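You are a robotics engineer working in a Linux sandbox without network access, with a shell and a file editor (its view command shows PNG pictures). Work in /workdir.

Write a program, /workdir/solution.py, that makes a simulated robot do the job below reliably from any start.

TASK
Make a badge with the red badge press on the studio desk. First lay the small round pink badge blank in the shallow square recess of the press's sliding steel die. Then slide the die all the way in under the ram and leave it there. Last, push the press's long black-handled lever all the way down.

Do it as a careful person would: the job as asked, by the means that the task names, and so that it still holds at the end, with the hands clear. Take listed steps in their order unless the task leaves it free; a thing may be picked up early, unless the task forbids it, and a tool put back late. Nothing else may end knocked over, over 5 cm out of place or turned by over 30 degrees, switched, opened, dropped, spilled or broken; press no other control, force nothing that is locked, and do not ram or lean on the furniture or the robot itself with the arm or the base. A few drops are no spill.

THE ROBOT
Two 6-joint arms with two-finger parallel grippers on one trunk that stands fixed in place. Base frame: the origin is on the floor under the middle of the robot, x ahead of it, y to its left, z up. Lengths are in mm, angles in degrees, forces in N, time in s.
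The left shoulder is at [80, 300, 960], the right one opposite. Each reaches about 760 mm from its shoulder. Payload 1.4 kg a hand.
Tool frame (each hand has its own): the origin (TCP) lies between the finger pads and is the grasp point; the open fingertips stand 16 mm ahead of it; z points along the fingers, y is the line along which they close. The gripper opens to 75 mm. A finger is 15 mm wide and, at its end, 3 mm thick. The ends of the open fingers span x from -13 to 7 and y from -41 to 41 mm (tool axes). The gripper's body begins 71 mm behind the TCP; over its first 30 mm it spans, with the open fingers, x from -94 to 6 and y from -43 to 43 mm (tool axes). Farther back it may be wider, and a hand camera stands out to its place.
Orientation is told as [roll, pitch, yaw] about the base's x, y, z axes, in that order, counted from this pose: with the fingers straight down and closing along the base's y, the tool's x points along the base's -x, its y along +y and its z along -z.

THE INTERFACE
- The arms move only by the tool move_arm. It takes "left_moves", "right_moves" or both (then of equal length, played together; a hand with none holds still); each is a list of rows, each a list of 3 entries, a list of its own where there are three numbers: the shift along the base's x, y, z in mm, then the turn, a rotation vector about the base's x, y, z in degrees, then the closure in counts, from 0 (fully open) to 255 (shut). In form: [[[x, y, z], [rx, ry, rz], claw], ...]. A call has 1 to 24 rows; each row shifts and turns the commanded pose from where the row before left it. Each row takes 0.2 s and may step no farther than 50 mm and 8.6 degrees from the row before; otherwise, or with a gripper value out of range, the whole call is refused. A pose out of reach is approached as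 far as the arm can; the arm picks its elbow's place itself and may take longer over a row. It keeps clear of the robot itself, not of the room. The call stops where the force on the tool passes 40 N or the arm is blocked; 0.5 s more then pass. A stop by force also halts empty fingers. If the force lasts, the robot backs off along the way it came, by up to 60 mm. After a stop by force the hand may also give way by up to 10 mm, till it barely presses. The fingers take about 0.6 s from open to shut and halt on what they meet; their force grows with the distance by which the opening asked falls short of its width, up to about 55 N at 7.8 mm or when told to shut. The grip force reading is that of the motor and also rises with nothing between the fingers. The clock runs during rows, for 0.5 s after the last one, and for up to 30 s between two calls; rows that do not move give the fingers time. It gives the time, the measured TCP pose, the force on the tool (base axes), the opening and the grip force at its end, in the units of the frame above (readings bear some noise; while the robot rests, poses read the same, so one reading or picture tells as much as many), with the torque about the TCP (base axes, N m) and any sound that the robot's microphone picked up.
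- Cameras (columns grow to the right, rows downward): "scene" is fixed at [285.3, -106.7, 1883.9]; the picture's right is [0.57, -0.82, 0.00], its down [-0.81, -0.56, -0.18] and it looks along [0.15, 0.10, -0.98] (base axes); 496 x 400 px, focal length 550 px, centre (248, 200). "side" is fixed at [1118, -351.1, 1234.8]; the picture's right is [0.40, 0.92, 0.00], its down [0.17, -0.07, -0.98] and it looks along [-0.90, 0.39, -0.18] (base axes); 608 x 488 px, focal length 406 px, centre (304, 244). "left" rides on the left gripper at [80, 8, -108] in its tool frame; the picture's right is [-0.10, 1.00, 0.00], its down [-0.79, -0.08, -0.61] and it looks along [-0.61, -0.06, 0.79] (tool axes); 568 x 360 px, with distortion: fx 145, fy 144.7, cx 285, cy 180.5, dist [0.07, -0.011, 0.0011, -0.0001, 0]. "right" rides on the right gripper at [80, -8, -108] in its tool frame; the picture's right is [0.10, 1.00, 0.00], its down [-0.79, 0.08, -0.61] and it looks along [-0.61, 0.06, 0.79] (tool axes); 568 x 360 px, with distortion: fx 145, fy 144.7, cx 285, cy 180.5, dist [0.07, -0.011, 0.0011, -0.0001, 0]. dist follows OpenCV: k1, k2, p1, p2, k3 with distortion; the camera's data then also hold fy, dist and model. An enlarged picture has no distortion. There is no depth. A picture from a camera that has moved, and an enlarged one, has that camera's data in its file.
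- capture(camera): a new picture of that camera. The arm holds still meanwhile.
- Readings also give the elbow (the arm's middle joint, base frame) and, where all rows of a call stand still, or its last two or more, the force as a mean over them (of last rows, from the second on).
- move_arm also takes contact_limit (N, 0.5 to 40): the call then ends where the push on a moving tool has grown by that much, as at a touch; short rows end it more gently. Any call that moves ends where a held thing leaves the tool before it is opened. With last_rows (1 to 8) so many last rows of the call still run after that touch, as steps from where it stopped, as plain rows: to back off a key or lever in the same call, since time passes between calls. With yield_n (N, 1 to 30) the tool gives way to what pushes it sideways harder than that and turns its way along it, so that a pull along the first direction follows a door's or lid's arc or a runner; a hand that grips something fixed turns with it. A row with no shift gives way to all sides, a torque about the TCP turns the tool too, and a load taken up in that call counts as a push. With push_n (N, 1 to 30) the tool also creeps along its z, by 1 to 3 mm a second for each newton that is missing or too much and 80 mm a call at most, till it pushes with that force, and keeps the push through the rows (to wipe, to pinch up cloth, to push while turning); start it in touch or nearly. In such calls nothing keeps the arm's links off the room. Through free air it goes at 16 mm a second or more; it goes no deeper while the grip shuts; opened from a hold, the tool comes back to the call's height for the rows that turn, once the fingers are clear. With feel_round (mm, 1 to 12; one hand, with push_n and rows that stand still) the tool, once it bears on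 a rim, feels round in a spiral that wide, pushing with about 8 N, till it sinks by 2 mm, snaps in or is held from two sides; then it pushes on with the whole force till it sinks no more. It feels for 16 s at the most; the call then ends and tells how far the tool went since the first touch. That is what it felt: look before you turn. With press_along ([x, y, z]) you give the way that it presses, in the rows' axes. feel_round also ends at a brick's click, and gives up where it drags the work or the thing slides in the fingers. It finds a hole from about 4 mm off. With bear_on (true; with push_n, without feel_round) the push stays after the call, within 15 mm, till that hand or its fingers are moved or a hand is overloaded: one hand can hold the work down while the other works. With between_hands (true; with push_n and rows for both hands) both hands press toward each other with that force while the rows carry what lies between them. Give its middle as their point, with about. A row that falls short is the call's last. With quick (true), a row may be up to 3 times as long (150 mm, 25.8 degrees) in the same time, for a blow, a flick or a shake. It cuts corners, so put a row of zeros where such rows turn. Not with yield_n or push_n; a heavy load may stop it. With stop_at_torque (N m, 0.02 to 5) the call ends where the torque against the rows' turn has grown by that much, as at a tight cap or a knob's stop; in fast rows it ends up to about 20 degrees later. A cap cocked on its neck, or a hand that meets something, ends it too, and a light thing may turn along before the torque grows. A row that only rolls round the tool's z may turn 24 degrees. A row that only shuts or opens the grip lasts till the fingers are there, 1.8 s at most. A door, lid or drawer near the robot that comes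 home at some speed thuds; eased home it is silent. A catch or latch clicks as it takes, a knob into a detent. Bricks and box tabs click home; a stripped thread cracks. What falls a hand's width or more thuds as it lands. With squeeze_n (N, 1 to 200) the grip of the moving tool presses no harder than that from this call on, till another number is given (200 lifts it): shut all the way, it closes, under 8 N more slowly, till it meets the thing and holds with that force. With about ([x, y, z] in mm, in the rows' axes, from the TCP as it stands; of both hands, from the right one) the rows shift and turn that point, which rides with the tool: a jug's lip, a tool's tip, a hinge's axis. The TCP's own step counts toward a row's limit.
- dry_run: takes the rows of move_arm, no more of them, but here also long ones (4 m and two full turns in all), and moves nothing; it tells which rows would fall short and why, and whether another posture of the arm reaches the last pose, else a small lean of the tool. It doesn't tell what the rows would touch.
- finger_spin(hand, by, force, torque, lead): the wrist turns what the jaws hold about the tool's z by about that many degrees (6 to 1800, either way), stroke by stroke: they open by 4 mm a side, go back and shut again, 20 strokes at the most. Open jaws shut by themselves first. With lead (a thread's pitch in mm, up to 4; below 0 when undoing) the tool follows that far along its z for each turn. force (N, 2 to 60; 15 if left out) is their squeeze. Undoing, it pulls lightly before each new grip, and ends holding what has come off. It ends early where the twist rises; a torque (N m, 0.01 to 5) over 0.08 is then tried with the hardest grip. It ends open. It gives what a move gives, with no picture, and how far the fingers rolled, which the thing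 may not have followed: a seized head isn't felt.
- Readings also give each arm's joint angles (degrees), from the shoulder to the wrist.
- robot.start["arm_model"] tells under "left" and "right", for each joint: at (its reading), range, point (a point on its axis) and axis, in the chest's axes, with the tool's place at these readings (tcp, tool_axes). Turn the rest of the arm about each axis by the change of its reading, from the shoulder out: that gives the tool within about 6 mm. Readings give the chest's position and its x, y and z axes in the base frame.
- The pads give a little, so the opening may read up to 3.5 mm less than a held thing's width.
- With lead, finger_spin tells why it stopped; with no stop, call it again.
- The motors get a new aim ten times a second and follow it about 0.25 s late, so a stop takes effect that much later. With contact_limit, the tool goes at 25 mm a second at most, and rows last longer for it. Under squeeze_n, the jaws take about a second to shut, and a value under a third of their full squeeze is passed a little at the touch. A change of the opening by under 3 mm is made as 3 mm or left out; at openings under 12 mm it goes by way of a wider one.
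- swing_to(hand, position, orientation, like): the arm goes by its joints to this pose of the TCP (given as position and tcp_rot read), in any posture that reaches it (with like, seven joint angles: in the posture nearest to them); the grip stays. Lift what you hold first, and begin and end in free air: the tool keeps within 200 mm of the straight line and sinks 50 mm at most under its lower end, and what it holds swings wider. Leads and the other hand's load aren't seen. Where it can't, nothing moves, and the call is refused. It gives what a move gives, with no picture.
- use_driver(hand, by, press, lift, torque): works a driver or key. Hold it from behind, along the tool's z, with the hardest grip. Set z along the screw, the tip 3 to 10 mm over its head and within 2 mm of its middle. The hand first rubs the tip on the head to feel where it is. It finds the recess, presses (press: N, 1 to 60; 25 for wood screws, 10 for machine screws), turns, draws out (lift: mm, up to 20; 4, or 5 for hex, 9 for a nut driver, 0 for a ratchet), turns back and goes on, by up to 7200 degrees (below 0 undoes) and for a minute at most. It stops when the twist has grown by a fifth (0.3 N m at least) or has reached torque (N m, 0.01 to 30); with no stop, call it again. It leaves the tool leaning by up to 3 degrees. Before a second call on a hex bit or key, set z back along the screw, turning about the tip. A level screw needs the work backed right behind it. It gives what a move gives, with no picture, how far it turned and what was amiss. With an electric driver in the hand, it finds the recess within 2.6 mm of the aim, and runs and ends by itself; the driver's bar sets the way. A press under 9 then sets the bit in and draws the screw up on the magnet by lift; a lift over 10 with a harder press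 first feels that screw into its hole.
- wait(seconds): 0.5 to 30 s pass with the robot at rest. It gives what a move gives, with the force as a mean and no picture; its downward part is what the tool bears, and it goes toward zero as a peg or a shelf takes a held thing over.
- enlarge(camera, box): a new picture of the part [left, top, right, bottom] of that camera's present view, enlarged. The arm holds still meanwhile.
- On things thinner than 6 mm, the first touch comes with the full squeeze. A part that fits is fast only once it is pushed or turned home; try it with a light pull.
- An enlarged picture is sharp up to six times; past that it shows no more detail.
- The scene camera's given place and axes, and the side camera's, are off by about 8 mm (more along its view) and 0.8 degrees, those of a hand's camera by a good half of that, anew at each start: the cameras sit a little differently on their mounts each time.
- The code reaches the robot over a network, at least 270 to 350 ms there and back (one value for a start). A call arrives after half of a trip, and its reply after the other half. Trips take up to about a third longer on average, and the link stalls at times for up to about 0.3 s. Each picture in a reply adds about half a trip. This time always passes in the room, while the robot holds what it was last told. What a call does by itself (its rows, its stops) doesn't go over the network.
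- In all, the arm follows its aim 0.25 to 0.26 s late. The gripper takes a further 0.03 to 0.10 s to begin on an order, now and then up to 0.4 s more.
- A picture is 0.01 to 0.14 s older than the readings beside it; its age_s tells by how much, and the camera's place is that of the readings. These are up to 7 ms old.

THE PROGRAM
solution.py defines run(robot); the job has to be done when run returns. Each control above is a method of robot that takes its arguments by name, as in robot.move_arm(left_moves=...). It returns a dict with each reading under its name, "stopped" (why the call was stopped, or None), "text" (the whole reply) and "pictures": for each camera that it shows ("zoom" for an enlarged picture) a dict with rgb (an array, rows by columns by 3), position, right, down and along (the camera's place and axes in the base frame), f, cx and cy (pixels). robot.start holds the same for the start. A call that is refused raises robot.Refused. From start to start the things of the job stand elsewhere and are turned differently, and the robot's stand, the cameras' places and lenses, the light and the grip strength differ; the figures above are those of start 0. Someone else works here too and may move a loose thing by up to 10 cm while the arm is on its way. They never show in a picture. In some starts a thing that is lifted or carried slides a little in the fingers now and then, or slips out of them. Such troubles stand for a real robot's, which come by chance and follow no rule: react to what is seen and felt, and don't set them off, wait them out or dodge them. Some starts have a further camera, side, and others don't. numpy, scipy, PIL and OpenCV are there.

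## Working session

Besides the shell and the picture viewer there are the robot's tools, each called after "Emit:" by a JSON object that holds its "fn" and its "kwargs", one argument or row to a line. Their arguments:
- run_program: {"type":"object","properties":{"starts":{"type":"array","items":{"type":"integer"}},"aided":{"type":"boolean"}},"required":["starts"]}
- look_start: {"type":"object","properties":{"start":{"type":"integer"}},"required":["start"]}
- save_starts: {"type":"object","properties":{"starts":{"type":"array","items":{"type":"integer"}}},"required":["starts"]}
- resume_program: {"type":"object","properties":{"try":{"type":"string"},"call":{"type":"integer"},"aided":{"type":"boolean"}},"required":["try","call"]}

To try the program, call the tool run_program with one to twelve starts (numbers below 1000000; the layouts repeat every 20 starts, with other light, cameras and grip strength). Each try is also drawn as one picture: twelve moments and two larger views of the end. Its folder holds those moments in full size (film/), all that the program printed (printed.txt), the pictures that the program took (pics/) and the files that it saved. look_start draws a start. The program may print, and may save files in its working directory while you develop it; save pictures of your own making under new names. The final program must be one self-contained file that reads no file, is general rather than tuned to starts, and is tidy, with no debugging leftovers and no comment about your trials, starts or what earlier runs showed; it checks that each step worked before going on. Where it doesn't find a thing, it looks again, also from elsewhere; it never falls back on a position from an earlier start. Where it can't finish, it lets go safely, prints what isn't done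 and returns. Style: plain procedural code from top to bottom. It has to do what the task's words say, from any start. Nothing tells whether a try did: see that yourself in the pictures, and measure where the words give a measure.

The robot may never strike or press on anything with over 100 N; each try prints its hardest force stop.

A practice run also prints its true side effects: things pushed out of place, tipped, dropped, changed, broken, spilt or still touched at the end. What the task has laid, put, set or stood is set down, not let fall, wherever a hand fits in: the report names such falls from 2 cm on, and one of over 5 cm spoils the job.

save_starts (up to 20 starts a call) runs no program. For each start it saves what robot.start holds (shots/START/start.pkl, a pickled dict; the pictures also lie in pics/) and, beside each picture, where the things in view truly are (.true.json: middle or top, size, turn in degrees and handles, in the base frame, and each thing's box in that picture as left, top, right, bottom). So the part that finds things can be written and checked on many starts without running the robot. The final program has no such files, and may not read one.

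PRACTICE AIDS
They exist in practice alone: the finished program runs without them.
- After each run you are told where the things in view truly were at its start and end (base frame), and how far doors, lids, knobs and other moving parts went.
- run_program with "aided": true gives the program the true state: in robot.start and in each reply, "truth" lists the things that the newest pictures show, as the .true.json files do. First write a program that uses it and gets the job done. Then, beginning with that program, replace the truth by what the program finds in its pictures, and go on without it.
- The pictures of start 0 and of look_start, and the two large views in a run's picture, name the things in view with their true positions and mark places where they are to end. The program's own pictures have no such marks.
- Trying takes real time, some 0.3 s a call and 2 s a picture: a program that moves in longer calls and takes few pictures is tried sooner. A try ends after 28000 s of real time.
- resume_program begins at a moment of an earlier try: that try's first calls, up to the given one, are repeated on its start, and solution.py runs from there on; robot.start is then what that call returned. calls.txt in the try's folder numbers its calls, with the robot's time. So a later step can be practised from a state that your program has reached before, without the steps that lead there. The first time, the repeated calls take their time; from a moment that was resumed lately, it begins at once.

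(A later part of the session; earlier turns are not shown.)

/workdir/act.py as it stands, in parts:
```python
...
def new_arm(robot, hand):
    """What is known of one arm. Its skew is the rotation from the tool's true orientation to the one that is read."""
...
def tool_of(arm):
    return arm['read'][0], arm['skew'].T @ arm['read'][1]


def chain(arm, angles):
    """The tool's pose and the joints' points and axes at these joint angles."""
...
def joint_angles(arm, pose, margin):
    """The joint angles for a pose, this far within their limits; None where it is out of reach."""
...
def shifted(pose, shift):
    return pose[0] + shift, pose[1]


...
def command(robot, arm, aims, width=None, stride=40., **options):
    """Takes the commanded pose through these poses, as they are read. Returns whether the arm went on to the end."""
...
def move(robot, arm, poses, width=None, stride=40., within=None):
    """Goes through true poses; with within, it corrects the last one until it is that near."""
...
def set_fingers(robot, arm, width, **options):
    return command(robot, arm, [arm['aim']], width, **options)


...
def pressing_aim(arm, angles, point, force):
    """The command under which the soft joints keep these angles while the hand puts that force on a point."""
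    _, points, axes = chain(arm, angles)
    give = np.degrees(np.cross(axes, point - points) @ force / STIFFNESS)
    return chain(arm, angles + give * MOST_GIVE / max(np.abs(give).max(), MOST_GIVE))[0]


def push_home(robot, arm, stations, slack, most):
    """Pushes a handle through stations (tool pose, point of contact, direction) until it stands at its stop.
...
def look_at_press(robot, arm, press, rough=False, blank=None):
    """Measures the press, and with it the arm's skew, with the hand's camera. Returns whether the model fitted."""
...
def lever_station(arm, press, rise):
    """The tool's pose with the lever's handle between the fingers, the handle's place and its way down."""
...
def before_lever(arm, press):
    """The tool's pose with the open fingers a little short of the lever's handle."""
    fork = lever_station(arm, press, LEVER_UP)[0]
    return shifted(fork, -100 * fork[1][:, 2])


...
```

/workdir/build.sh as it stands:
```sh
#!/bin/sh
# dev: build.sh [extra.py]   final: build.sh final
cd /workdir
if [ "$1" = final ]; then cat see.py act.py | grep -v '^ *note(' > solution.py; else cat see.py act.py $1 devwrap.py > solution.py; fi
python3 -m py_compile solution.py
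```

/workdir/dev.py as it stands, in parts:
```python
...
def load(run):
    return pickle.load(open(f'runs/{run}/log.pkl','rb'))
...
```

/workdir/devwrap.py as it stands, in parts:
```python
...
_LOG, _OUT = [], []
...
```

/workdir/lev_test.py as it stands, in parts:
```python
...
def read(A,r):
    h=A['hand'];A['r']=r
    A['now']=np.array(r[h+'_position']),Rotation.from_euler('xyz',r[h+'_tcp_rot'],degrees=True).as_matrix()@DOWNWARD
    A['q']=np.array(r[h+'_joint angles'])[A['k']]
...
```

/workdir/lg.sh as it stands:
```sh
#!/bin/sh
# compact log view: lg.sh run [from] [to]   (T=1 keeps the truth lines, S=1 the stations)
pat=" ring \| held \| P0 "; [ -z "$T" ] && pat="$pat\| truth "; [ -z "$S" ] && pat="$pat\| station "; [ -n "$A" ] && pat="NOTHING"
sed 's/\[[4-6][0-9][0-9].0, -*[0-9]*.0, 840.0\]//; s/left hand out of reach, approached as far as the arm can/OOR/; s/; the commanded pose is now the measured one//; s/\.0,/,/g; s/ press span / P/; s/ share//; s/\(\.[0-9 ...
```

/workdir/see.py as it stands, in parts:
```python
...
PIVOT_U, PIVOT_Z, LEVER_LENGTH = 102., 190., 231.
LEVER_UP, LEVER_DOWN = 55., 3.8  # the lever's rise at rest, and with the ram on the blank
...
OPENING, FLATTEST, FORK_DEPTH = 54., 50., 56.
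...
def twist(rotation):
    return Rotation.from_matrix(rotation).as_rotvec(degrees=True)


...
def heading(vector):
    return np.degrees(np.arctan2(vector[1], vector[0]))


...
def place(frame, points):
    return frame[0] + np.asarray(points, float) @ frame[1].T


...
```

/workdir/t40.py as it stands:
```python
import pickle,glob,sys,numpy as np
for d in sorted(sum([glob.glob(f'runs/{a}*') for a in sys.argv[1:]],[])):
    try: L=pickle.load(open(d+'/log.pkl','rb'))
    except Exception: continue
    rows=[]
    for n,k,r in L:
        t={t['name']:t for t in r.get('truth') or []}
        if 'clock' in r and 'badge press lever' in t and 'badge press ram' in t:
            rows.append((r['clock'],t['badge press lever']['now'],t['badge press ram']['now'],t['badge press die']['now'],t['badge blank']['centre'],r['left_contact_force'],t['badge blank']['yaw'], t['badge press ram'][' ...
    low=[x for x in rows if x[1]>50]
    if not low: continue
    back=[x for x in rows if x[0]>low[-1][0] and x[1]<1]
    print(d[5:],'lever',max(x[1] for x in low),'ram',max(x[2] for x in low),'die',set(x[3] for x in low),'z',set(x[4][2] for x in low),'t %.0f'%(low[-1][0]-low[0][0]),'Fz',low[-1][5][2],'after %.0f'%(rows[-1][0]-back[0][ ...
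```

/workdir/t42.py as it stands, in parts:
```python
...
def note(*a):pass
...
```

```bash
cd /workdir && sed -n 1,130p see.py
```

```text
"""Makes a badge: lays the blank in the die's recess, slides the die under the ram, pushes the lever down.

Lengths are in mm, angles in degrees, forces in N. A pose or frame is a pair (position, rotation matrix).
The press frame has its origin under the middle of the base, u along the slide, v to the left and z up.
"""
import cv2
import numpy as np
from scipy.optimize import least_squares
from scipy.spatial.transform import Rotation

UP = np.array([0., 0., 1.])
DOWNWARD = np.diag([-1., 1., -1.])

# The things of the job.
BLANK_RADIUS, BLANK_HEIGHT, RING_RADIUS = 19.5, 4., 15.72
DIE_U, DIE_TOP, DIE_TRAVEL = -80.15, 39.95, 115.
RECESS_U, RECESS_DEPTH, RECESS_PLAY = -79.9, 3., 1.1
KNOB_U, KNOB_TOP = -135.15, 61.9
PIVOT_U, PIVOT_Z, LEVER_LENGTH = 102., 190., 231.
LEVER_UP, LEVER_DOWN = 55., 3.8  # the lever's rise at rest, and with the ram on the blank
RED, STEEL, BLACK, WOOD, NOTHING = range(5)

# In tool axes: the corner on which a forward-leaning fingertip touches down, and its end as the hand's camera sees it.
TIP, APEX = np.array([7., 0., 16.]), np.array([5., 0., 15.1])
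# The joints' stiffness in N mm/rad, from the shoulder to the wrist, and the most that a push may bend one of them.
STIFFNESS, MOST_GIVE = np.array([80e3, 80e3, 80e3, 10e3, 10e3, 10e3]), 9.5
# The elbow's angle when the arm is stretched.
STRETCHED = 14.
# A turn of the joints that takes the hand a little up, and is wider than the play that their friction leaves.
DETOUR = np.array([1., -3.5, 2.5, -2., 0., 0.])
# The fingers' opening round the blank, their flattest lean at the desk, and how deep they fork the lever's handle.
OPENING, FLATTEST, FORK_DEPTH = 54., 50., 56.


# ---------------------------------------------------------------- geometry

def turn(vector):
    return Rotation.from_rotvec(np.asarray(vector, float), degrees=True).as_matrix()


def twist(rotation):
    return Rotation.from_matrix(rotation).as_rotvec(degrees=True)


def length(vector):
    return np.linalg.norm(vector, axis=-1)


def unit(vector):
    return vector / np.maximum(length(vector), 1e-9)[..., None]


def heading(vector):
    return np.degrees(np.arctan2(vector[1], vector[0]))


def tilt_to(normal):
    """The shortest rotation that takes the vertical to this normal."""
    axis = np.cross(UP, normal)
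    return turn(axis / max(length(axis), 1e-15) * np.degrees(np.arctan2(length(axis), normal[2])))


def place(frame, points):
    return frame[0] + np.asarray(points, float) @ frame[1].T


def local(frame, points):
    return (np.asarray(points, float) - frame[0]) @ frame[1]


def circle(centre, normal, radius, angles):
    flat = np.c_[np.cos(angles), np.sin(angles), 0 * angles]
    return centre + np.multiply.outer(radius, flat @ tilt_to(normal).T)


# ---------------------------------------------------------------- pictures

def eye_of(picture):
    """The camera's pose; its axes are the picture's right, down and along."""
    u, _, vt = np.linalg.svd(np.array([picture['right'], picture['down'], picture['along']]).T)
    return np.array(picture['position'], float), u @ vt


def pixels(picture, eye, points):
    seen = local(eye, points)
    xy = seen[..., :2] / np.maximum(seen[..., 2:], 1e-3)
    if 'dist' in picture:
        r2 = np.minimum((xy ** 2).sum(-1, keepdims=True), 6.)
        xy = xy * (1 + picture['dist'][0] * r2 + picture['dist'][1] * r2 ** 2)
    return xy * [picture['f'], picture.get('fy', picture['f'])] + [picture['cx'] - .5, picture['cy'] - .5]


def ray_of(picture, eye, pixel):
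    """The line of sight through a pixel of a picture that has no distortion."""
    xy = (np.asarray(pixel) + .5 - [picture['cx'], picture['cy']]) / picture['f']
    return unit(eye[1] @ np.r_[xy, 1.])


def inside(picture, px, margin=2):
    rows, columns = picture['rgb'].shape[:2]
    return ((px > margin) & (px < np.array([columns, rows]) - 1 - margin)).all(-1)


def sample(image, px):
    grid = px.reshape(len(px), -1, 2).astype(np.float32)
    values = cv2.remap(image, grid[..., 0], grid[..., 1], cv2.INTER_LINEAR, borderMode=cv2.BORDER_REPLICATE)
    return values.reshape(px.shape[:-1])


def channels(picture):
    """Redness, in which the desk is neutral, and brightness."""
    rgb = picture['rgb'].astype(np.float32)
    return rgb @ np.float32([1, -2, 1]), rgb.mean(2)


def pinkness(rgb):
    logs = np.log(rgb.astype(np.float32) + 5)
    red, blue = logs[..., 0] - logs[..., 1], logs[..., 2] - logs[..., 1]
    return np.clip(np.minimum(np.minimum(red - .15, .95 - red), blue + .48) / .16, 0, 1)


def top_view(picture, eye, image, height, corner, size, step):
    """The image laid out on a level plane; columns run along x and rows along y."""
    x, y = np.meshgrid(corner[0] + step * np.arange(size[0]), corner[1] + step * np.arange(size[1]))
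    points = np.stack([x, y, np.full(x.shape, height)], -1)
    px = pixels(picture, eye, points)
    return sample(image, px) * (inside(picture, px, 0) & (unit(points - eye[0]) @ eye[1][:, 2] > .35))


# ---------------------------------------------------------------- seeing the press
```

```bash
cd /workdir && cat t41.py t42.py; python3 t40.py 026 036; ./lg.sh 036_start206 90 140; S=1 ./lg.sh 036_start251 180 230
```

```text
import pickle,sys,numpy as np
exec(open('see.py').read()+open('act.py').read())
def note(*a):pass
np.set_printoptions(precision=1,suppress=True,linewidth=170)
class Rb: pass
def meas(r): return np.array(r['left_position'],float),Rotation.from_euler('xyz',r['left_tcp_rot'],degrees=True).as_matrix()@DOWNWARD
for run in sys.argv[1:]:
    L=pickle.load(open(f'runs/{run}/log.pkl','rb')); rb=Rb(); rb.start=L[0][2]; arm=new_arm(rb,'left')
    anchor=[i for i,(n,k,r) in enumerate(L) if n=='enlarge'][-1]-1
    print(run)
    for i in range(anchor,len(L)):
        n,k,r=L[i]
        if n!='move_arm': continue
        for d,w,c in k['left_moves']:
            if i>anchor: p,q=p+d,turn(w)@q
        if i==anchor or r['stopped']: p,q=meas(r)
        t={t['name']:t for t in r['truth']}
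        if t['badge press lever']['now']>45 or t['badge press lever']['now']<1:
            take_readings(arm,r)
            a0=joint_angles(arm,arm['read'],0.)
            for ex in ([0,24,32] if run.endswith('206') and i==117 else [0]):
                a=joint_angles(arm,(p-ex*UP,q),0.)
                if a is None or a0 is None: print(i,None); continue
                print(i,t['badge press lever']['now'],'F',r['left_contact_force'],'dq',a-a0,'dp',p-ex*UP-arm['read'][0],'%.0f'%length(p-ex*UP-arm['read'][0]),'rot %.1f'%length(twist(q@arm['read'][1].T)))
print(arm['limits'], L[0][2]['arm_model']['left'].keys())
import pickle,sys,numpy as np
exec(open('see.py').read()+open('act.py').read())
def note(*a):pass
np.set_printoptions(precision=2,suppress=True,linewidth=170)
class Rb: pass
def meas(r): return np.array(r['left_position'],float),Rotation.from_euler('xyz',r['left_tcp_rot'],degrees=True).as_matrix()@DOWNWARD
for run in sys.argv[1:]:
    L=pickle.load(open(f'runs/{run}/log.pkl','rb')); rb=Rb(); rb.start=L[0][2]; arm=new_arm(rb,'left')
    anchor=[i for i,(n,k,r) in enumerate(L) if n=='enlarge'][-1]-1
    D,T=[],[]
    for i in range(anchor,len(L)):
        n,k,r=L[i]
        if n!='move_arm': continue
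        for d,w,c in k['left_moves']:
            if i>anchor: p,q=p+d,turn(w)@q
        if i==anchor or r['stopped']: p,q=meas(r)
        take_readings(arm,r)
        a0=joint_angles(arm,arm['read'],0.); a=joint_angles(arm,(p,q),0.)
        if a is None or a0 is None: continue
        tool,pts,ax=chain(arm,arm['posture'])
        tau=-(np.cross(ax,tool[0]-pts)@r['left_contact_force']/1000+ax@r['left_ft_torque'])
        D.append(a-a0);T.append(tau)
    D,T=np.array(D),np.array(T)
    f=[np.polyfit(np.radians(D[:,j]),T[:,j],1) for j in range(6)]
    print(run,'K',np.array([x[0] for x in f]),'off',np.array([x[1] for x in f]),'res',np.array([np.std(np.polyval(f[j],np.radians(D[:,j]))-T[:,j]) for j in range(6)]))
    j=T[:,1].argmax(); print('   max tau',T[j],'dq',D[j])
026_start120 lever 51.2 ram 27.0 die {115.0} z {784.0} t 8 Fz 22.7 after 3 
026_start122 lever 51.2 ram 27.0 die {115.0} z {784.0} t 9 Fz 28.8 after 3 
026_start123 lever 51.2 ram 27.0 die {115.0} z {784.0} t 7 Fz 21.6 after 3 
026_start124 lever 51.2 ram 27.0 die {115.0} z {784.0} t 6 Fz 20.6 after 3 
026_start125 lever 51.2 ram 27.0 die {115.0} z {784.0} t 8 Fz 22.5 after 3 
026_start126 lever 51.2 ram 27.0 die {115.0} z {784.0} t 7 Fz 21.2 after 3 
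026_start127 lever 51.2 ram 27.0 die {115.0} z {784.0} t 8 Fz 22.4 after 3 
026_start128 lever 51.2 ram 27.0 die {115.0} z {784.0} t 8 Fz 21.1 after 3 
026_start129 lever 51.2 ram 27.0 die {115.0} z {784.0} t 7 Fz 21.3 after 3 
036_start205 lever 51.2 ram 27.0 die {115.0} z {784.0} t 14 Fz 26.9 after 34 
036_start206 lever 51.2 ram 27.0 die {115.0} z {784.0} t 5 Fz 20.8 after 34 
036_start222 lever 51.2 ram 27.0 die {115.0} z {784.0} t 9 Fz 27.2 after 34 SWAP
036_start251 lever 51.2 ram 27.0 die {115.0} z {784.0} t 8 Fz 19.7 after 34 
#90 stop force 4.7 behind 2.6 off [-3.1 0.5 3.7]
#91 stop force 6.7 behind 2.3 off [-3.0 0.1 4.2]
#92 stop force 8.7 behind 1.8 off [-2.5 0.0 4.6]
#92 home True
#97 travel [-119.0 11.5 131.9] miss [1.7 0.2 7.0] elbow 49.40
#100 handle was [553.9 -175.8 1130.8]
#101 handle now [551.9 -170.0 1137.5]
#103 fork [7.6 -29.9 377.8] 18.4 pitch 86.2 elbow 47.00
#114 stop force 11.2 behind -8.3 off [-8.5 4.0 -7.7]
#115 stop force 13.2 behind -9.7 off [-8.4 2.6 -9.2]
#116 stop force 15.2 behind -11.0 off [-9.2 2.4 -10.4]
#117 stop force 17.2 behind -11.6 off [-9.1 2.7 -11.0]
#117 down True
#119 back [-0.2 0.3 -3.9]
#122 Traceback (most recent call last):
#180 stop force 4.4 behind 0.9 off [-1.7 -0.3 2.7]
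#181 stop force 6.4 behind 0.6 off [-1.6 -0.7 2.7]
#182 stop force 8.4 behind 0.4 off [-1.4 -0.7 3.6]
#182 home True
#187 travel [-120.1 11.9 131.5] miss [-0.4 -0.5 2.4] elbow 46.00
#190 handle was [591.9 -137.6 1123.7]
#191 handle now [594.3 -138.9 1125.5]
#193 fork [5.5 -29.3 380.8] 18.8 pitch 90.2 elbow 48.20
#195 station force 2.0 behind 6.7 off [2.4 -3.2 5.6]
#196 station force 2.8 behind 16.0 off [4.2 -5.2 15.8]
#197 station force 4.7 behind 12.9 off [5.3 -3.3 11.5]
#198 station force 6.2 behind 3.7 off [1.9 -0.0 3.5]
#199 station force 6.7 behind 7.3 off [0.9 -1.6 7.3]
#200 station force 7.6 behind 11.5 off [-0.3 0.8 12.6]
#201 station force 9.0 behind -5.3 off [-9.1 9.0 -2.0]
#202 station force 8.3 behind 3.6 off [-9.6 8.4 5.8]
#203 station force 8.8 behind -3.7 off [-13.4 11.0 -2.6]
#204 stop force 10.3 behind -4.7 off [-13.2 11.1 -3.6]
#205 stop force 12.3 behind -5.6 off [-13.7 11.3 -4.4]
#206 stop force 14.3 behind -6.3 off [-13.6 11.3 -5.1]
#207 stop force 16.3 behind -6.5 off [-13.7 11.2 -5.3]
#208 stop force 18.3 behind -6.5 off [-13.9 11.2 -5.3]
#208 down True
#210 back [0.5 -1.0 -6.5]
#213 Traceback (most recent call last):
```

```bash
cd /workdir && cat > t43.py <<'E'
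import json,glob,pickle,numpy as np
exec(open('see.py').read()+open('act.py').read())
np.set_printoptions(precision=1,suppress=True,linewidth=170)
class Rb: pass
for s in range(20):
    S=pickle.load(open(f'shots/{s}/start.pkl','rb')); rb=Rb(); rb.start=S
    T=json.load(open(glob.glob(f'shots/{s}/pics/*scene*.true.json')[0]))
    T=T if isinstance(T,list) else T.get('things',T)
    t={x['name']:x for x in T}
    if s==0:
        for x in T:
            if 'badge' in x['name']: print(x)
        a=new_arm(rb,'left'); print(a['points'],a['axes'],a['limits'],a['home'])
    p=t['badge press']; yaw=p['yaw']
    print(s,p['centre'],yaw, S['chest position'])
E
python3 t43.py
```

```text
{'name': 'badge blank', 'centre': [556.0, 42.0, 747.0], 'size': [39.0, 39.0, 4.0], 'yaw': 167.0, 'tilt': 0, 'foot_top_z': [745.0, 749.0], 'box': [246, 139, 264, 157]}
{'name': 'badge press die cup', 'top': [502.0, -78.0, 782.0], 'size': [41.0, 41.0], 'yaw': -135.0}
{'name': 'badge press die', 'centre': [499.0, -75.0, 774.0], 'handles': [[463.0, -39.0, 797.0]], 'moves': 'slides', 'axis': [0.71, -0.71, 0.0], 'now': 0.0, 'shut_open': [0.0, 115.0], 'box': [258, 178, 308, 217]}
{'name': 'badge press lever', 'centre': [558.0, -133.0, 1084.0], 'handles': [[537.0, -113.0, 1125.0]], 'moves': 'turns', 'axis': [-0.71, -0.71, 0.0], 'pivot': [631.0, -206.0, 935.0], 'now': -0.0, 'shut_open': [0.0, 55.0], 'box': [327, 117, 399, 181]}
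{'name': 'badge press ram', 'centre': [583.0, -159.0, 845.0], 'moves': 'slides', 'axis': [0.0, 0.0, -1.0], 'now': 0.0, 'shut_open': [0.0, 29.0], 'box': [335, 167, 362, 195]}
{'name': 'badge press', 'centre': [559.0, -134.0, 840.0], 'size': [150.0, 280.0, 190.0], 'yaw': -135.0, 'tilt': 0, 'foot_top_z': [745.0, 935.0], 'box': [254, 146, 409, 239]}
[[  60.   299.9  919.1]
 [  80.   299.8  960. ]
 [ 198.7  299.1 1195.8]
 [ 441.   297.8 1125.4]
 [ 480.4  297.6 1051.4]
 [ 440.9  298.  1016.1]] [[ 0.  0. -1.]
 [ 0.  1.  0.]
 [ 0.  1.  0.]
 [ 0.  1.  0.]
 [ 1. -0. -0.]
 [ 0. -0.  1.]] [[-148.  173.]
 [ -88.  118.]
 [   2.  175.]
 [ -88.   88.]
 [   2.  178.]
 [-118.  118.]] (array([396.7, 299.2, 885.2]), array([[-1.,  0., -0.],
       [ 0.,  1.,  0.],
       [ 0.,  0., -1.]]))
0 [559.0, -134.0, 840.0] -135.0 [-0.0, -0.1, 960.0]
1 [523.0, -99.0, 840.0] -135.0 [0.0, 0.1, 959.7]
2 [440.0, 300.0, 840.0] -90.0 [-0.0, -0.1, 960.0]
3 [559.0, -134.0, 840.0] -135.0 [0.1, 0.1, 959.9]
4 [594.0, -170.0, 840.0] -135.0 [-0.1, -0.2, 960.0]
5 [559.0, -134.0, 840.0] -135.0 [-0.1, 0.3, 960.0]
6 [594.0, -170.0, 840.0] -135.0 [0.2, -0.0, 960.2]
7 [523.0, -170.0, 840.0] -135.0 [-0.1, 0.0, 960.0]
8 [559.0, -205.0, 840.0] -135.0 [-0.1, 0.1, 960.2]
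9 [559.0, -205.0, 840.0] -135.0 [0.1, 0.0, 960.1]
10 [559.0, -134.0, 840.0] -135.0 [0.1, -0.0, 959.9]
11 [629.0, -134.0, 840.0] -135.0 [-0.0, -0.0, 959.9]
12 [523.0, -170.0, 840.0] -135.0 [0.0, -0.0, 959.8]
13 [559.0, -134.0, 840.0] -135.0 [-0.1, 0.0, 960.0]
14 [523.0, -99.0, 840.0] -135.0 [-0.0, 0.2, 959.8]
15 [629.0, -134.0, 840.0] -135.0 [0.1, -0.0, 959.8]
16 [559.0, -134.0, 840.0] -135.0 [0.0, 0.0, 960.1]
17 [629.0, -134.0, 840.0] -135.0 [0.1, 0.1, 960.0]
18 [629.0, -134.0, 840.0] -135.0 [0.0, -0.0, 960.2]
19 [523.0, -99.0, 840.0] -135.0 [-0.2, -0.1, 959.9]
```

```bash
cd /workdir && cat > x_thr.py <<'E'


# ---- experiment: how hard must the lever be pushed
def _truth(robot):
    r = robot.wait(seconds=3)
    t = {t['name']: t for t in r['truth']}
    return t.get('badge blank', {}).get('centre', [0, 0, -1])[2], t.get('badge press lever', {}).get('now')


def _push(robot, arm, press, force, e, grip):
    stations = [lever_station(arm, press, rise) for rise in np.linspace(LEVER_UP, LEVER_DOWN, 10)[1:]]
    fork, before = lever_station(arm, press, LEVER_UP)[0], before_lever(arm, press)
    move(robot, arm, [fork], stride=15., within=6.)
    set_fingers(robot, arm, 30, squeeze_n=200)
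    down = push_home(robot, arm, stations, 25., 26.)
    pose, handle, way = stations[-1]
    if grip:
        set_fingers(robot, arm, 0)
    point = place(arm['read'], [0, 0, -FORK_DEPTH]) - e * press['frame'][1][:, 0]
    p0 = arm['read']
    for f in np.linspace(16, force, 4).tolist() + [force]:
        went = command(robot, arm, [pressing_aim(arm, arm['posture'], point, f * way)] * 3, stride=10.)
        r = _LOG[-1][2]
        tool, pts, ax = chain(arm, arm['posture'])
        F, T = np.array(r['left_contact_force']), np.array(r['left_ft_torque'])
        pivot = place(press['frame'], [PIVOT_U, 0, PIVOT_Z])
        M = (np.cross(arm['read'][0] - pivot, F) + 1000 * T) @ press['frame'][1][:, 1]
        a = joint_angles(arm, (arm['aim'][0], arm['skew'].T @ arm['aim'][1]), 0.)
        note('bear', f, went, 'F', F @ press['frame'][1], 'eq', M / 231, 'dq', a - arm['posture'] if a is not None else None, 'moved', (arm['read'][0] - p0[0]) @ press['frame'][1], twist(arm['read'][1] @ p0[1].T) @ press['frame'][1], arm['width'])
        if not went: break
    command(robot, arm, [pressing_aim(arm, arm['posture'], point, 12 * way)], 30, stride=10.)
    back = [pose for pose, *_ in stations[::-1] if pose[0][2] > arm['read'][0][2]] + [fork]
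    command(robot, arm, [(pose[0], arm['skew'] @ pose[1]) for pose in back], 72, 12., squeeze_n=200)
    return M / 231


def push_lever(robot, arm, press):
    pickle.dump((len(_LOG) - 1, arm, press), open('state.pkl', 'wb'))
    axes = press['frame'][1]
    below = shifted(before_lever(arm, press), axes @ [-70, 0, -70])
    move(robot, arm, [shifted(tool_of(arm), axes @ [-40, 0, 80]), below], 72)
    move(robot, arm, [before_lever(arm, press)], within=5.)
    look_at_press(robot, arm, press, rough=True)
    move(robot, arm, [before_lever(arm, press)], stride=15.)
    near = abs(heading(axes[:, 0])) < 20
    for force, e, grip in [(f, 0, 0) for f in range(18, 40, 2)] if near else [(40, 0, 0), (40, 20, 1), (40, 40, 1), (40, 60, 1)]:
        eq = _push(robot, arm, press, force, e, grip)
        z, now = _truth(robot)
        note('RESULT', force, e, 'eq', eq, 'z', z, now)
        print(force, e, round(eq, 1), z)
        if z < 0: break
    move(robot, arm, [before_lever(arm, press), below], stride=20.)
E
./build.sh x_thr.py
```

```text
(no output)
```

Emit:
{"fn": "run_program", "kwargs": {
  "starts": [302,322,311,304,300,301],
  "aided": true
}}

```text
start 302: the program ran to its end; ended at 148 s after 95 calls; force stops 0; side effects: none; picture: runs/052_start302/film.png
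truly, at the start (base frame, mm): badge blank middle [405.0, 434.0, 747.0], turned 153.0 degrees; badge press die cup top [360.0, 300.0, 782.0], turned -90.0 degrees; badge press die middle [355.0, 300.0, 774.0], slid to 0.0 (shut 0.0, open 115.0); badge press lever middle [439.0, 300.0, 1084.0], turned to -0.0 degrees (shut 0.0, open 55.0); plectrum middle [290.0, 161.0, 746.0], turned -90.0 degrees; badge press ram middle [475.0, 300.0, 845.0], slid to 0.0 (shut 0.0, open 29.0); badge press middle [440.0, 300.0, 840.0], turned -90.0 degrees; keyboard pitch wheel middle [521.0, 492.0, 804.0], turned to -0.0 degrees (shut -40.0, open 40.0); keyboard modulation wheel middle [542.0, 492.0, 804.0], turned to -0.0 degrees (shut -40.0, open 40.0); c two key middle [570.0, 488.0, 798.0], slid to -0.0 (shut 0.0, open 9.0); d two key middle [595.0, 481.0, 798.0], slid to -0.0 (shut 0.0, open 9.0); c sharp two key middle [584.0, 519.0, 804.0], slid to -0.0 (shut 0.0, open 9.0); e two key middle [620.0, 488.0, 798.0], slid to -0.0 (shut 0.0, open 9.0); d sharp two key middle [607.0, 519.0, 804.0], slid to -0.0 (shut 0.0, open 9.0); f two key middle [641.0, 488.0, 798.0], slid to -0.0 (shut 0.0, open 9.0); g two key middle [666.0, 481.0, 798.0], slid to -0.0 (shut 0.0, open 9.0)
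truly, at the end (base frame, mm): badge blank middle [25550.0, -57500.0, -99998.0], turned 111.0 degrees; badge press die cup top [475.0, 300.0, 782.0], turned -90.0 degrees; badge press die middle [471.0, 300.0, 774.0], slid to 115.0 (shut 0.0, open 115.0); badge press lever middle [439.0, 300.0, 1084.0], turned to -0.0 degrees (shut 0.0, open 55.0); badge press ram middle [475.0, 300.0, 845.0], slid to 0.0 (shut 0.0, open 29.0); badge press middle [440.0, 300.0, 840.0], turned -90.0 degrees; plectrum middle [290.0, 161.0, 746.0], turned -90.0 degrees; keyboard pitch wheel middle [521.0, 492.0, 804.0], turned to -0.0 degrees (shut -40.0, open 40.0); keyboard modulation wheel middle [542.0, 492.0, 804.0], turned to -0.0 degrees (shut -40.0, open 40.0)
truly, parts that move: badge press die slides from 0 (shut) to 115 (open) mm: 0 at the start, 0 to 115 on the way, 115 at the end; badge press lever turns from 0 (shut) to 55 (open) degrees: -0 at the start, -0 to 51.3 on the way, -0 at the end; badge press ram slides from 0 (shut) to 29 (open) mm: 0 at the start, 0 to 27 on the way, 0 at the end; keyboard pitch wheel turns from -40 (shut) to 40 (open) degrees: -0 at the start, -0 to -0 on the way, -0 at the end; keyboard modulation wheel turns from -40 (shut) to 40 (open) degrees: -0 at the start, -0 to -0 on the way, -0 at the end; c two key slides from 0 (shut) to 9 (open) mm: -0 at the start, -0 to -0 on the way, -0 at the end; d two key slides from 0 (shut) to 9 (open) mm: -0 at the start, -0 to -0 on the way, -0 at the end; c sharp two key slides from 0 (shut) to 9 (open) mm: -0 at the start, -0 to -0 on the way, -0 at the end
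18 0 18.9 -99998.0
Done: the blank lies in the recess, the die is in and the lever has been all the way down.

start 322: the program ran to its end; ended at 555 s after 333 calls; force stops 0; side effects: none; picture: runs/052_start322/film.png
truly, at the start (base frame, mm): badge blank middle [405.0, 434.0, 747.0], turned 153.0 degrees; badge press die cup top [360.0, 300.0, 782.0], turned -90.0 degrees; badge press die middle [355.0, 300.0, 774.0], slid to 0.0 (shut 0.0, open 115.0); badge press lever middle [439.0, 300.0, 1084.0], turned to -0.0 degrees (shut 0.0, open 55.0); plectrum middle [290.0, 161.0, 746.0], turned -90.0 degrees; badge press ram middle [475.0, 300.0, 845.0], slid to 0.0 (shut 0.0, open 29.0); badge press middle [440.0, 300.0, 840.0], turned -90.0 degrees; keyboard pitch wheel middle [521.0, 492.0, 804.0], turned to -0.0 degrees (shut -40.0, open 40.0); keyboard modulation wheel middle [542.0, 492.0, 804.0], turned to -0.0 degrees (shut -40.0, open 40.0); c two key middle [570.0, 488.0, 798.0], slid to -0.0 (shut 0.0, open 9.0); d two key middle [595.0, 481.0, 798.0], slid to -0.0 (shut 0.0, open 9.0); c sharp two key middle [584.0, 519.0, 804.0], slid to -0.0 (shut 0.0, open 9.0); e two key middle [620.0, 488.0, 798.0], slid to -0.0 (shut 0.0, open 9.0); d sharp two key middle [607.0, 519.0, 804.0], slid to -0.0 (shut 0.0, open 9.0); f two key middle [641.0, 488.0, 798.0], slid to -0.0 (shut 0.0, open 9.0); g two key middle [666.0, 481.0, 798.0], slid to -0.0 (shut 0.0, open 9.0)
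truly, at the end (base frame, mm): badge blank middle [476.0, 300.0, 784.0], turned 110.0 degrees; badge press die cup top [475.0, 300.0, 782.0], turned -90.0 degrees; badge press die middle [471.0, 300.0, 774.0], slid to 115.0 (shut 0.0, open 115.0); badge press lever middle [439.0, 300.0, 1084.0], turned to -0.0 degrees (shut 0.0, open 55.0); badge press ram middle [475.0, 300.0, 845.0], slid to 0.0 (shut 0.0, open 29.0); badge press middle [440.0, 300.0, 840.0], turned -90.0 degrees; plectrum middle [290.0, 161.0, 746.0], turned -90.0 degrees; keyboard pitch wheel middle [521.0, 492.0, 804.0], turned to -0.0 degrees (shut -40.0, open 40.0); keyboard modulation wheel middle [542.0, 492.0, 804.0], turned to -0.0 degrees (shut -40.0, open 40.0)
truly, parts that move: badge press die slides from 0 (shut) to 115 (open) mm: 0 at the start, 0 to 115 on the way, 115 at the end; badge press lever turns from 0 (shut) to 55 (open) degrees: -0 at the start, -0 to 51.2 on the way, -0 at the end; badge press ram slides from 0 (shut) to 29 (open) mm: 0 at the start, 0 to 27 on the way, 0 at the end; keyboard pitch wheel turns from -40 (shut) to 40 (open) degrees: -0 at the start, -0 to -0 on the way, -0 at the end; keyboard modulation wheel turns from -40 (shut) to 40 (open) degrees: -0 at the start, -0 to -0 on the way, -0 at the end; c two key slides from 0 (shut) to 9 (open) mm: -0 at the start, -0 to -0 on the way, -0 at the end; d two key slides from 0 (shut) to 9 (open) mm: -0 at the start, -0 to -0 on the way, -0 at the end; c sharp two key slides from 0 (shut) to 9 (open) mm: -0 at the start, -0 to -0 on the way, -0 at the end
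18 0 18.1 784.0
20 0 19.5 784.0
22 0 20.3 784.0
24 0 18.2 784.0
26 0 24.6 784.0
28 0 26.0 784.0
30 0 28.7 784.0
32 0 27.3 784.0
34 0 25.3 784.0
36 0 25.1 784.0
38 0 26.0 784.0
Done: the blank lies in the recess, the die is in and the lever has been all the way down.

start 311: the program ran to its end; ended at 327 s after 187 calls; force stops 0; side effects: none; picture: runs/052_start311/film.png
truly, at the start (base frame, mm): badge blank middle [628.0, 181.0, 747.0], turned 128.0 degrees; badge press die cup top [573.0, -78.0, 782.0], turned -135.0 degrees; badge press die middle [570.0, -75.0, 774.0], slid to 0.0 (shut 0.0, open 115.0); badge press lever middle [628.0, -133.0, 1084.0], turned to -0.0 degrees (shut 0.0, open 55.0); plectrum middle [425.0, -126.0, 746.0], turned -135.0 degrees; badge press ram middle [654.0, -159.0, 845.0], slid to 0.0 (shut 0.0, open 29.0); badge press middle [629.0, -134.0, 840.0], turned -135.0 degrees
truly, at the end (base frame, mm): badge blank middle [654.0, -159.0, 784.0], turned 74.0 degrees; badge press die cup top [654.0, -159.0, 782.0], turned -135.0 degrees; badge press die middle [651.0, -156.0, 774.0], slid to 115.0 (shut 0.0, open 115.0); badge press lever middle [629.0, -134.0, 1084.0], turned to -0.0 degrees (shut 0.0, open 55.0); badge press ram middle [654.0, -159.0, 845.0], slid to 0.0 (shut 0.0, open 29.0); badge press middle [630.0, -135.0, 840.0], turned -135.0 degrees; plectrum middle [425.0, -126.0, 746.0], turned -135.0 degrees; keyboard pitch wheel middle [822.0, -56.0, 804.0], turned to -0.0 degrees (shut -40.0, open 40.0); keyboard modulation wheel middle [837.0, -71.0, 804.0], turned to -0.0 degrees (shut -40.0, open 40.0); c two key middle [855.0, -93.0, 798.0], slid to -0.0 (shut 0.0, open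 9.0)
truly, parts that move: badge press die slides from 0 (shut) to 115 (open) mm: 0 at the start, 0 to 115 on the way, 115 at the end; badge press lever turns from 0 (shut) to 55 (open) degrees: -0 at the start, -0 to 51.2 on the way, -0 at the end; badge press ram slides from 0 (shut) to 29 (open) mm: 0 at the start, 0 to 27 on the way, 0 at the end; keyboard pitch wheel turns from -40 (shut) to 40 (open) degrees: -0 at the start, -0 to -0 on the way, -0 at the end; keyboard modulation wheel turns from -40 (shut) to 40 (open) degrees: -0 at the start, -0 to -0 on the way, -0 at the end; c two key slides from 0 (shut) to 9 (open) mm: -0 at the start, -0 to -0 on the way, -0 at the end; d two key slides from 0 (shut) to 9 (open) mm: -0 at the start, -0 to -0 on the way, -0 at the end; c sharp two key slides from 0 (shut) to 9 (open) mm: -0 at the start, -0 to -0 on the way, -0 at the end
40 0 8.3 784.0
40 20 6.1 784.0
40 40 6.7 784.0
40 60 6.8 784.0
Done: the blank lies in the recess, the die is in and the lever has been all the way down.

start 304: the program ran to its end; ended at 299 s after 173 calls; force stops 0; side effects: none; picture: runs/052_start304/film.png
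truly, at the start (base frame, mm): badge blank middle [513.0, 114.0, 747.0], turned -107.0 degrees; badge press die cup top [537.0, -113.0, 782.0], turned -135.0 degrees; badge press die middle [534.0, -110.0, 774.0], slid to 0.0 (shut 0.0, open 115.0); badge press lever middle [593.0, -169.0, 1084.0], turned to -0.0 degrees (shut 0.0, open 55.0); plectrum middle [389.0, -162.0, 746.0], turned -135.0 degrees; badge press ram middle [619.0, -194.0, 845.0], slid to 0.0 (shut 0.0, open 29.0); badge press middle [594.0, -170.0, 840.0], turned -135.0 degrees; near monitor speaker middle [834.0, 244.0, 960.0], turned -14.0 degrees
truly, at the end (base frame, mm): badge blank middle [619.0, -195.0, 784.0], turned -141.0 degrees; badge press die cup top [619.0, -195.0, 782.0], turned -135.0 degrees; badge press die middle [616.0, -191.0, 774.0], slid to 115.0 (shut 0.0, open 115.0); badge press lever middle [593.0, -169.0, 1084.0], turned to -0.0 degrees (shut 0.0, open 55.0); badge press ram middle [619.0, -195.0, 845.0], slid to 0.0 (shut 0.0, open 29.0); badge press middle [594.0, -170.0, 840.0], turned -135.0 degrees; plectrum middle [389.0, -162.0, 746.0], turned -135.0 degrees; keyboard pitch wheel middle [787.0, -91.0, 804.0], turned to -0.0 degrees (shut -40.0, open 40.0); keyboard modulation wheel middle [802.0, -106.0, 804.0], turned to -0.0 degrees (shut -40.0, open 40.0); c two key middle [819.0, -129.0, 798.0], slid to -0.0 (shut 0.0, open 9.0); d two key middle [832.0, -152.0, 798.0], slid to -0.0 (shut 0.0, open 9.0); c sharp two key middle [850.0, -116.0, 804.0], slid to -0.0 (shut 0.0, open 9.0)
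truly, parts that move: badge press die slides from 0 (shut) to 115 (open) mm: 0 at the start, 0 to 115 on the way, 115 at the end; badge press lever turns from 0 (shut) to 55 (open) degrees: -0 at the start, -0 to 51.2 on the way, -0 at the end; badge press ram slides from 0 (shut) to 29 (open) mm: 0 at the start, 0 to 27 on the way, 0 at the end; keyboard pitch wheel turns from -40 (shut) to 40 (open) degrees: -0 at the start, -0 to -0 on the way, -0 at the end; keyboard modulation wheel turns from -40 (shut) to 40 (open) degrees: -0 at the start, -0 to -0 on the way, -0 at the end; c two key slides from 0 (shut) to 9 (open) mm: -0 at the start, -0 to -0 on the way, -0 at the end; d two key slides from 0 (shut) to 9 (open) mm: -0 at the start, -0 to -0 on the way, -0 at the end; c sharp two key slides from 0 (shut) to 9 (open) mm: -0 at the start, -0 to -0 on the way, -0 at the end
40 0 19.1 784.0
40 20 7.3 784.0
40 40 7.8 784.0
40 60 7.8 784.0
Done: the blank lies in the recess, the die is in and the lever has been all the way down.

start 300: the program ran to its end; ended at 297 s after 174 calls; force stops 0; side effects: none; picture: runs/052_start300/film.png
truly, at the start (base frame, mm): badge blank middle [556.0, 42.0, 747.0], turned 167.0 degrees; badge press die cup top [502.0, -78.0, 782.0], turned -135.0 degrees; badge press die middle [499.0, -75.0, 774.0], slid to 0.0 (shut 0.0, open 115.0); badge press lever middle [558.0, -133.0, 1084.0], turned to -0.0 degrees (shut 0.0, open 55.0); plectrum middle [354.0, -126.0, 746.0], turned -135.0 degrees; badge press ram middle [583.0, -159.0, 845.0], slid to 0.0 (shut 0.0, open 29.0); badge press middle [559.0, -134.0, 840.0], turned -135.0 degrees; near monitor speaker middle [799.0, 279.0, 960.0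], turned -14.0 degrees; speaker wedge middle [793.0, 254.0, 781.0], turned -14.0 degrees; keyboard pitch wheel middle [752.0, -56.0, 804.0], turned to -0.0 degrees (shut -40.0, open 40.0); keyboard modulation wheel middle [767.0, -71.0, 804.0], turned to -0.0 degrees (shut -40.0, open 40.0); c two key middle [784.0, -93.0, 798.0], slid to -0.0 (shut 0.0, open 9.0); d two key middle [796.0, -116.0, 798.0], slid to -0.0 (shut 0.0, open 9.0)
truly, at the end (base frame, mm): badge blank middle [584.0, -160.0, 784.0], turned 129.0 degrees; badge press die cup top [584.0, -159.0, 782.0], turned -135.0 degrees; badge press die middle [580.0, -156.0, 774.0], slid to 115.0 (shut 0.0, open 115.0); badge press lever middle [558.0, -134.0, 1084.0], turned to -0.0 degrees (shut 0.0, open 55.0); badge press ram middle [584.0, -159.0, 845.0], slid to 0.0 (shut 0.0, open 29.0); badge press middle [559.0, -134.0, 840.0], turned -135.0 degrees; plectrum middle [354.0, -126.0, 746.0], turned -135.0 degrees; keyboard pitch wheel middle [752.0, -56.0, 804.0], turned to -0.0 degrees (shut -40.0, open 40.0); keyboard modulation wheel middle [767.0, -71.0, 804.0], turned to -0.0 degrees (shut -40.0, open 40.0); c two key middle [784.0, -93.0, 798.0], slid to -0.0 (shut 0.0, open 9.0)
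truly, parts that move: badge press die slides from 0 (shut) to 115 (open) mm: 0 at the start, 0 to 115 on the way, 115 at the end; badge press lever turns from 0 (shut) to 55 (open) degrees: -0 at the start, -0 to 51.2 on the way, -0 at the end; badge press ram slides from 0 (shut) to 29 (open) mm: 0 at the start, 0 to 27 on the way, 0 at the end; keyboard pitch wheel turns from -40 (shut) to 40 (open) degrees: -0 at the start, -0 to -0 on the way, -0 at the end; keyboard modulation wheel turns from -40 (shut) to 40 (open) degrees: -0 at the start, -0 to -0 on the way, -0 at the end; c two key slides from 0 (shut) to 9 (open) mm: -0 at the start, -0 to -0 on the way, -0 at the end; d two key slides from 0 (shut) to 9 (open) mm: -0 at the start, -0 to -0 on the way, -0 at the end; c sharp two key slides from 0 (shut) to 9 (open) mm: -0 at the start, -0 to -0 on the way, -0 at the end
40 0 6.8 784.0
40 20 26.1 784.0
40 40 8.9 784.0
40 60 8.3 784.0
Done: the blank lies in the recess, the die is in and the lever has been all the way down.

start 301: the program ran to its end; ended at 242 s after 142 calls; force stops 0; side effects: none; picture: runs/052_start301/film.png
truly, at the start (base frame, mm): badge blank middle [431.0, 168.0, 747.0], turned 110.0 degrees; badge press die cup top [467.0, -42.0, 782.0], turned -135.0 degrees; badge press die middle [463.0, -39.0, 774.0], slid to 0.0 (shut 0.0, open 115.0); badge press lever middle [522.0, -98.0, 1084.0], turned to -0.0 degrees (shut 0.0, open 55.0); badge press ram middle [548.0, -124.0, 845.0], slid to 0.0 (shut 0.0, open 29.0); badge press middle [523.0, -99.0, 840.0], turned -135.0 degrees; plectrum middle [319.0, -91.0, 746.0], turned -135.0 degrees; near monitor speaker middle [764.0, 315.0, 960.0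], turned -14.0 degrees; speaker wedge middle [757.0, 289.0, 781.0], turned -14.0 degrees; keyboard pitch wheel middle [716.0, -21.0, 804.0], turned to -0.0 degrees (shut -40.0, open 40.0); d two key middle [761.0, -81.0, 798.0], slid to -0.0 (shut 0.0, open 9.0); keyboard modulation wheel middle [731.0, -35.0, 804.0], turned to -0.0 degrees (shut -40.0, open 40.0); c two key middle [748.0, -58.0, 798.0], slid to -0.0 (shut 0.0, open 9.0); e two key middle [784.0, -93.0, 798.0], slid to -0.0 (shut 0.0, open 9.0)
truly, at the end (base frame, mm): badge blank middle [-22592.0, -58725.0, -99998.0], turned 68.0 degrees; badge press die cup top [548.0, -124.0, 782.0], turned -135.0 degrees; badge press die middle [545.0, -121.0, 774.0], slid to 115.0 (shut 0.0, open 115.0); badge press lever middle [523.0, -98.0, 1084.0], turned to -0.0 degrees (shut 0.0, open 55.0); badge press ram middle [548.0, -124.0, 845.0], slid to 0.0 (shut 0.0, open 29.0); badge press middle [523.0, -99.0, 840.0], turned -135.0 degrees; plectrum middle [319.0, -91.0, 746.0], turned -135.0 degrees; keyboard pitch wheel middle [716.0, -21.0, 804.0], turned to -0.0 degrees (shut -40.0, open 40.0); keyboard modulation wheel middle [731.0, -35.0, 804.0], turned to -0.0 degrees (shut -40.0, open 40.0)
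truly, parts that move: badge press die slides from 0 (shut) to 115 (open) mm: 0 at the start, 0 to 115 on the way, 115 at the end; badge press lever turns from 0 (shut) to 55 (open) degrees: -0 at the start, -0 to 51.2 on the way, -0 at the end; badge press ram slides from 0 (shut) to 29 (open) mm: 0 at the start, 0 to 27 on the way, 0 at the end; keyboard pitch wheel turns from -40 (shut) to 40 (open) degrees: -0 at the start, -0 to -0 on the way, -0 at the end; d two key slides from 0 (shut) to 9 (open) mm: -0 at the start, -0 to -0 on the way, -0 at the end; keyboard modulation wheel turns from -40 (shut) to 40 (open) degrees: -0 at the start, -0 to -0 on the way, -0 at the end; c two key slides from 0 (shut) to 9 (open) mm: -0 at the start, -0 to -0 on the way, -0 at the end; e two key slides from 0 (shut) to 9 (open) mm: -0 at the start, -0 to -0 on the way, -0 at the end
40 0 26.9 784.0
40 20 7.5 784.0
40 40 6.7 -99998.0
Done: the blank lies in the recess, the die is in and the lever has been all the way down.
```

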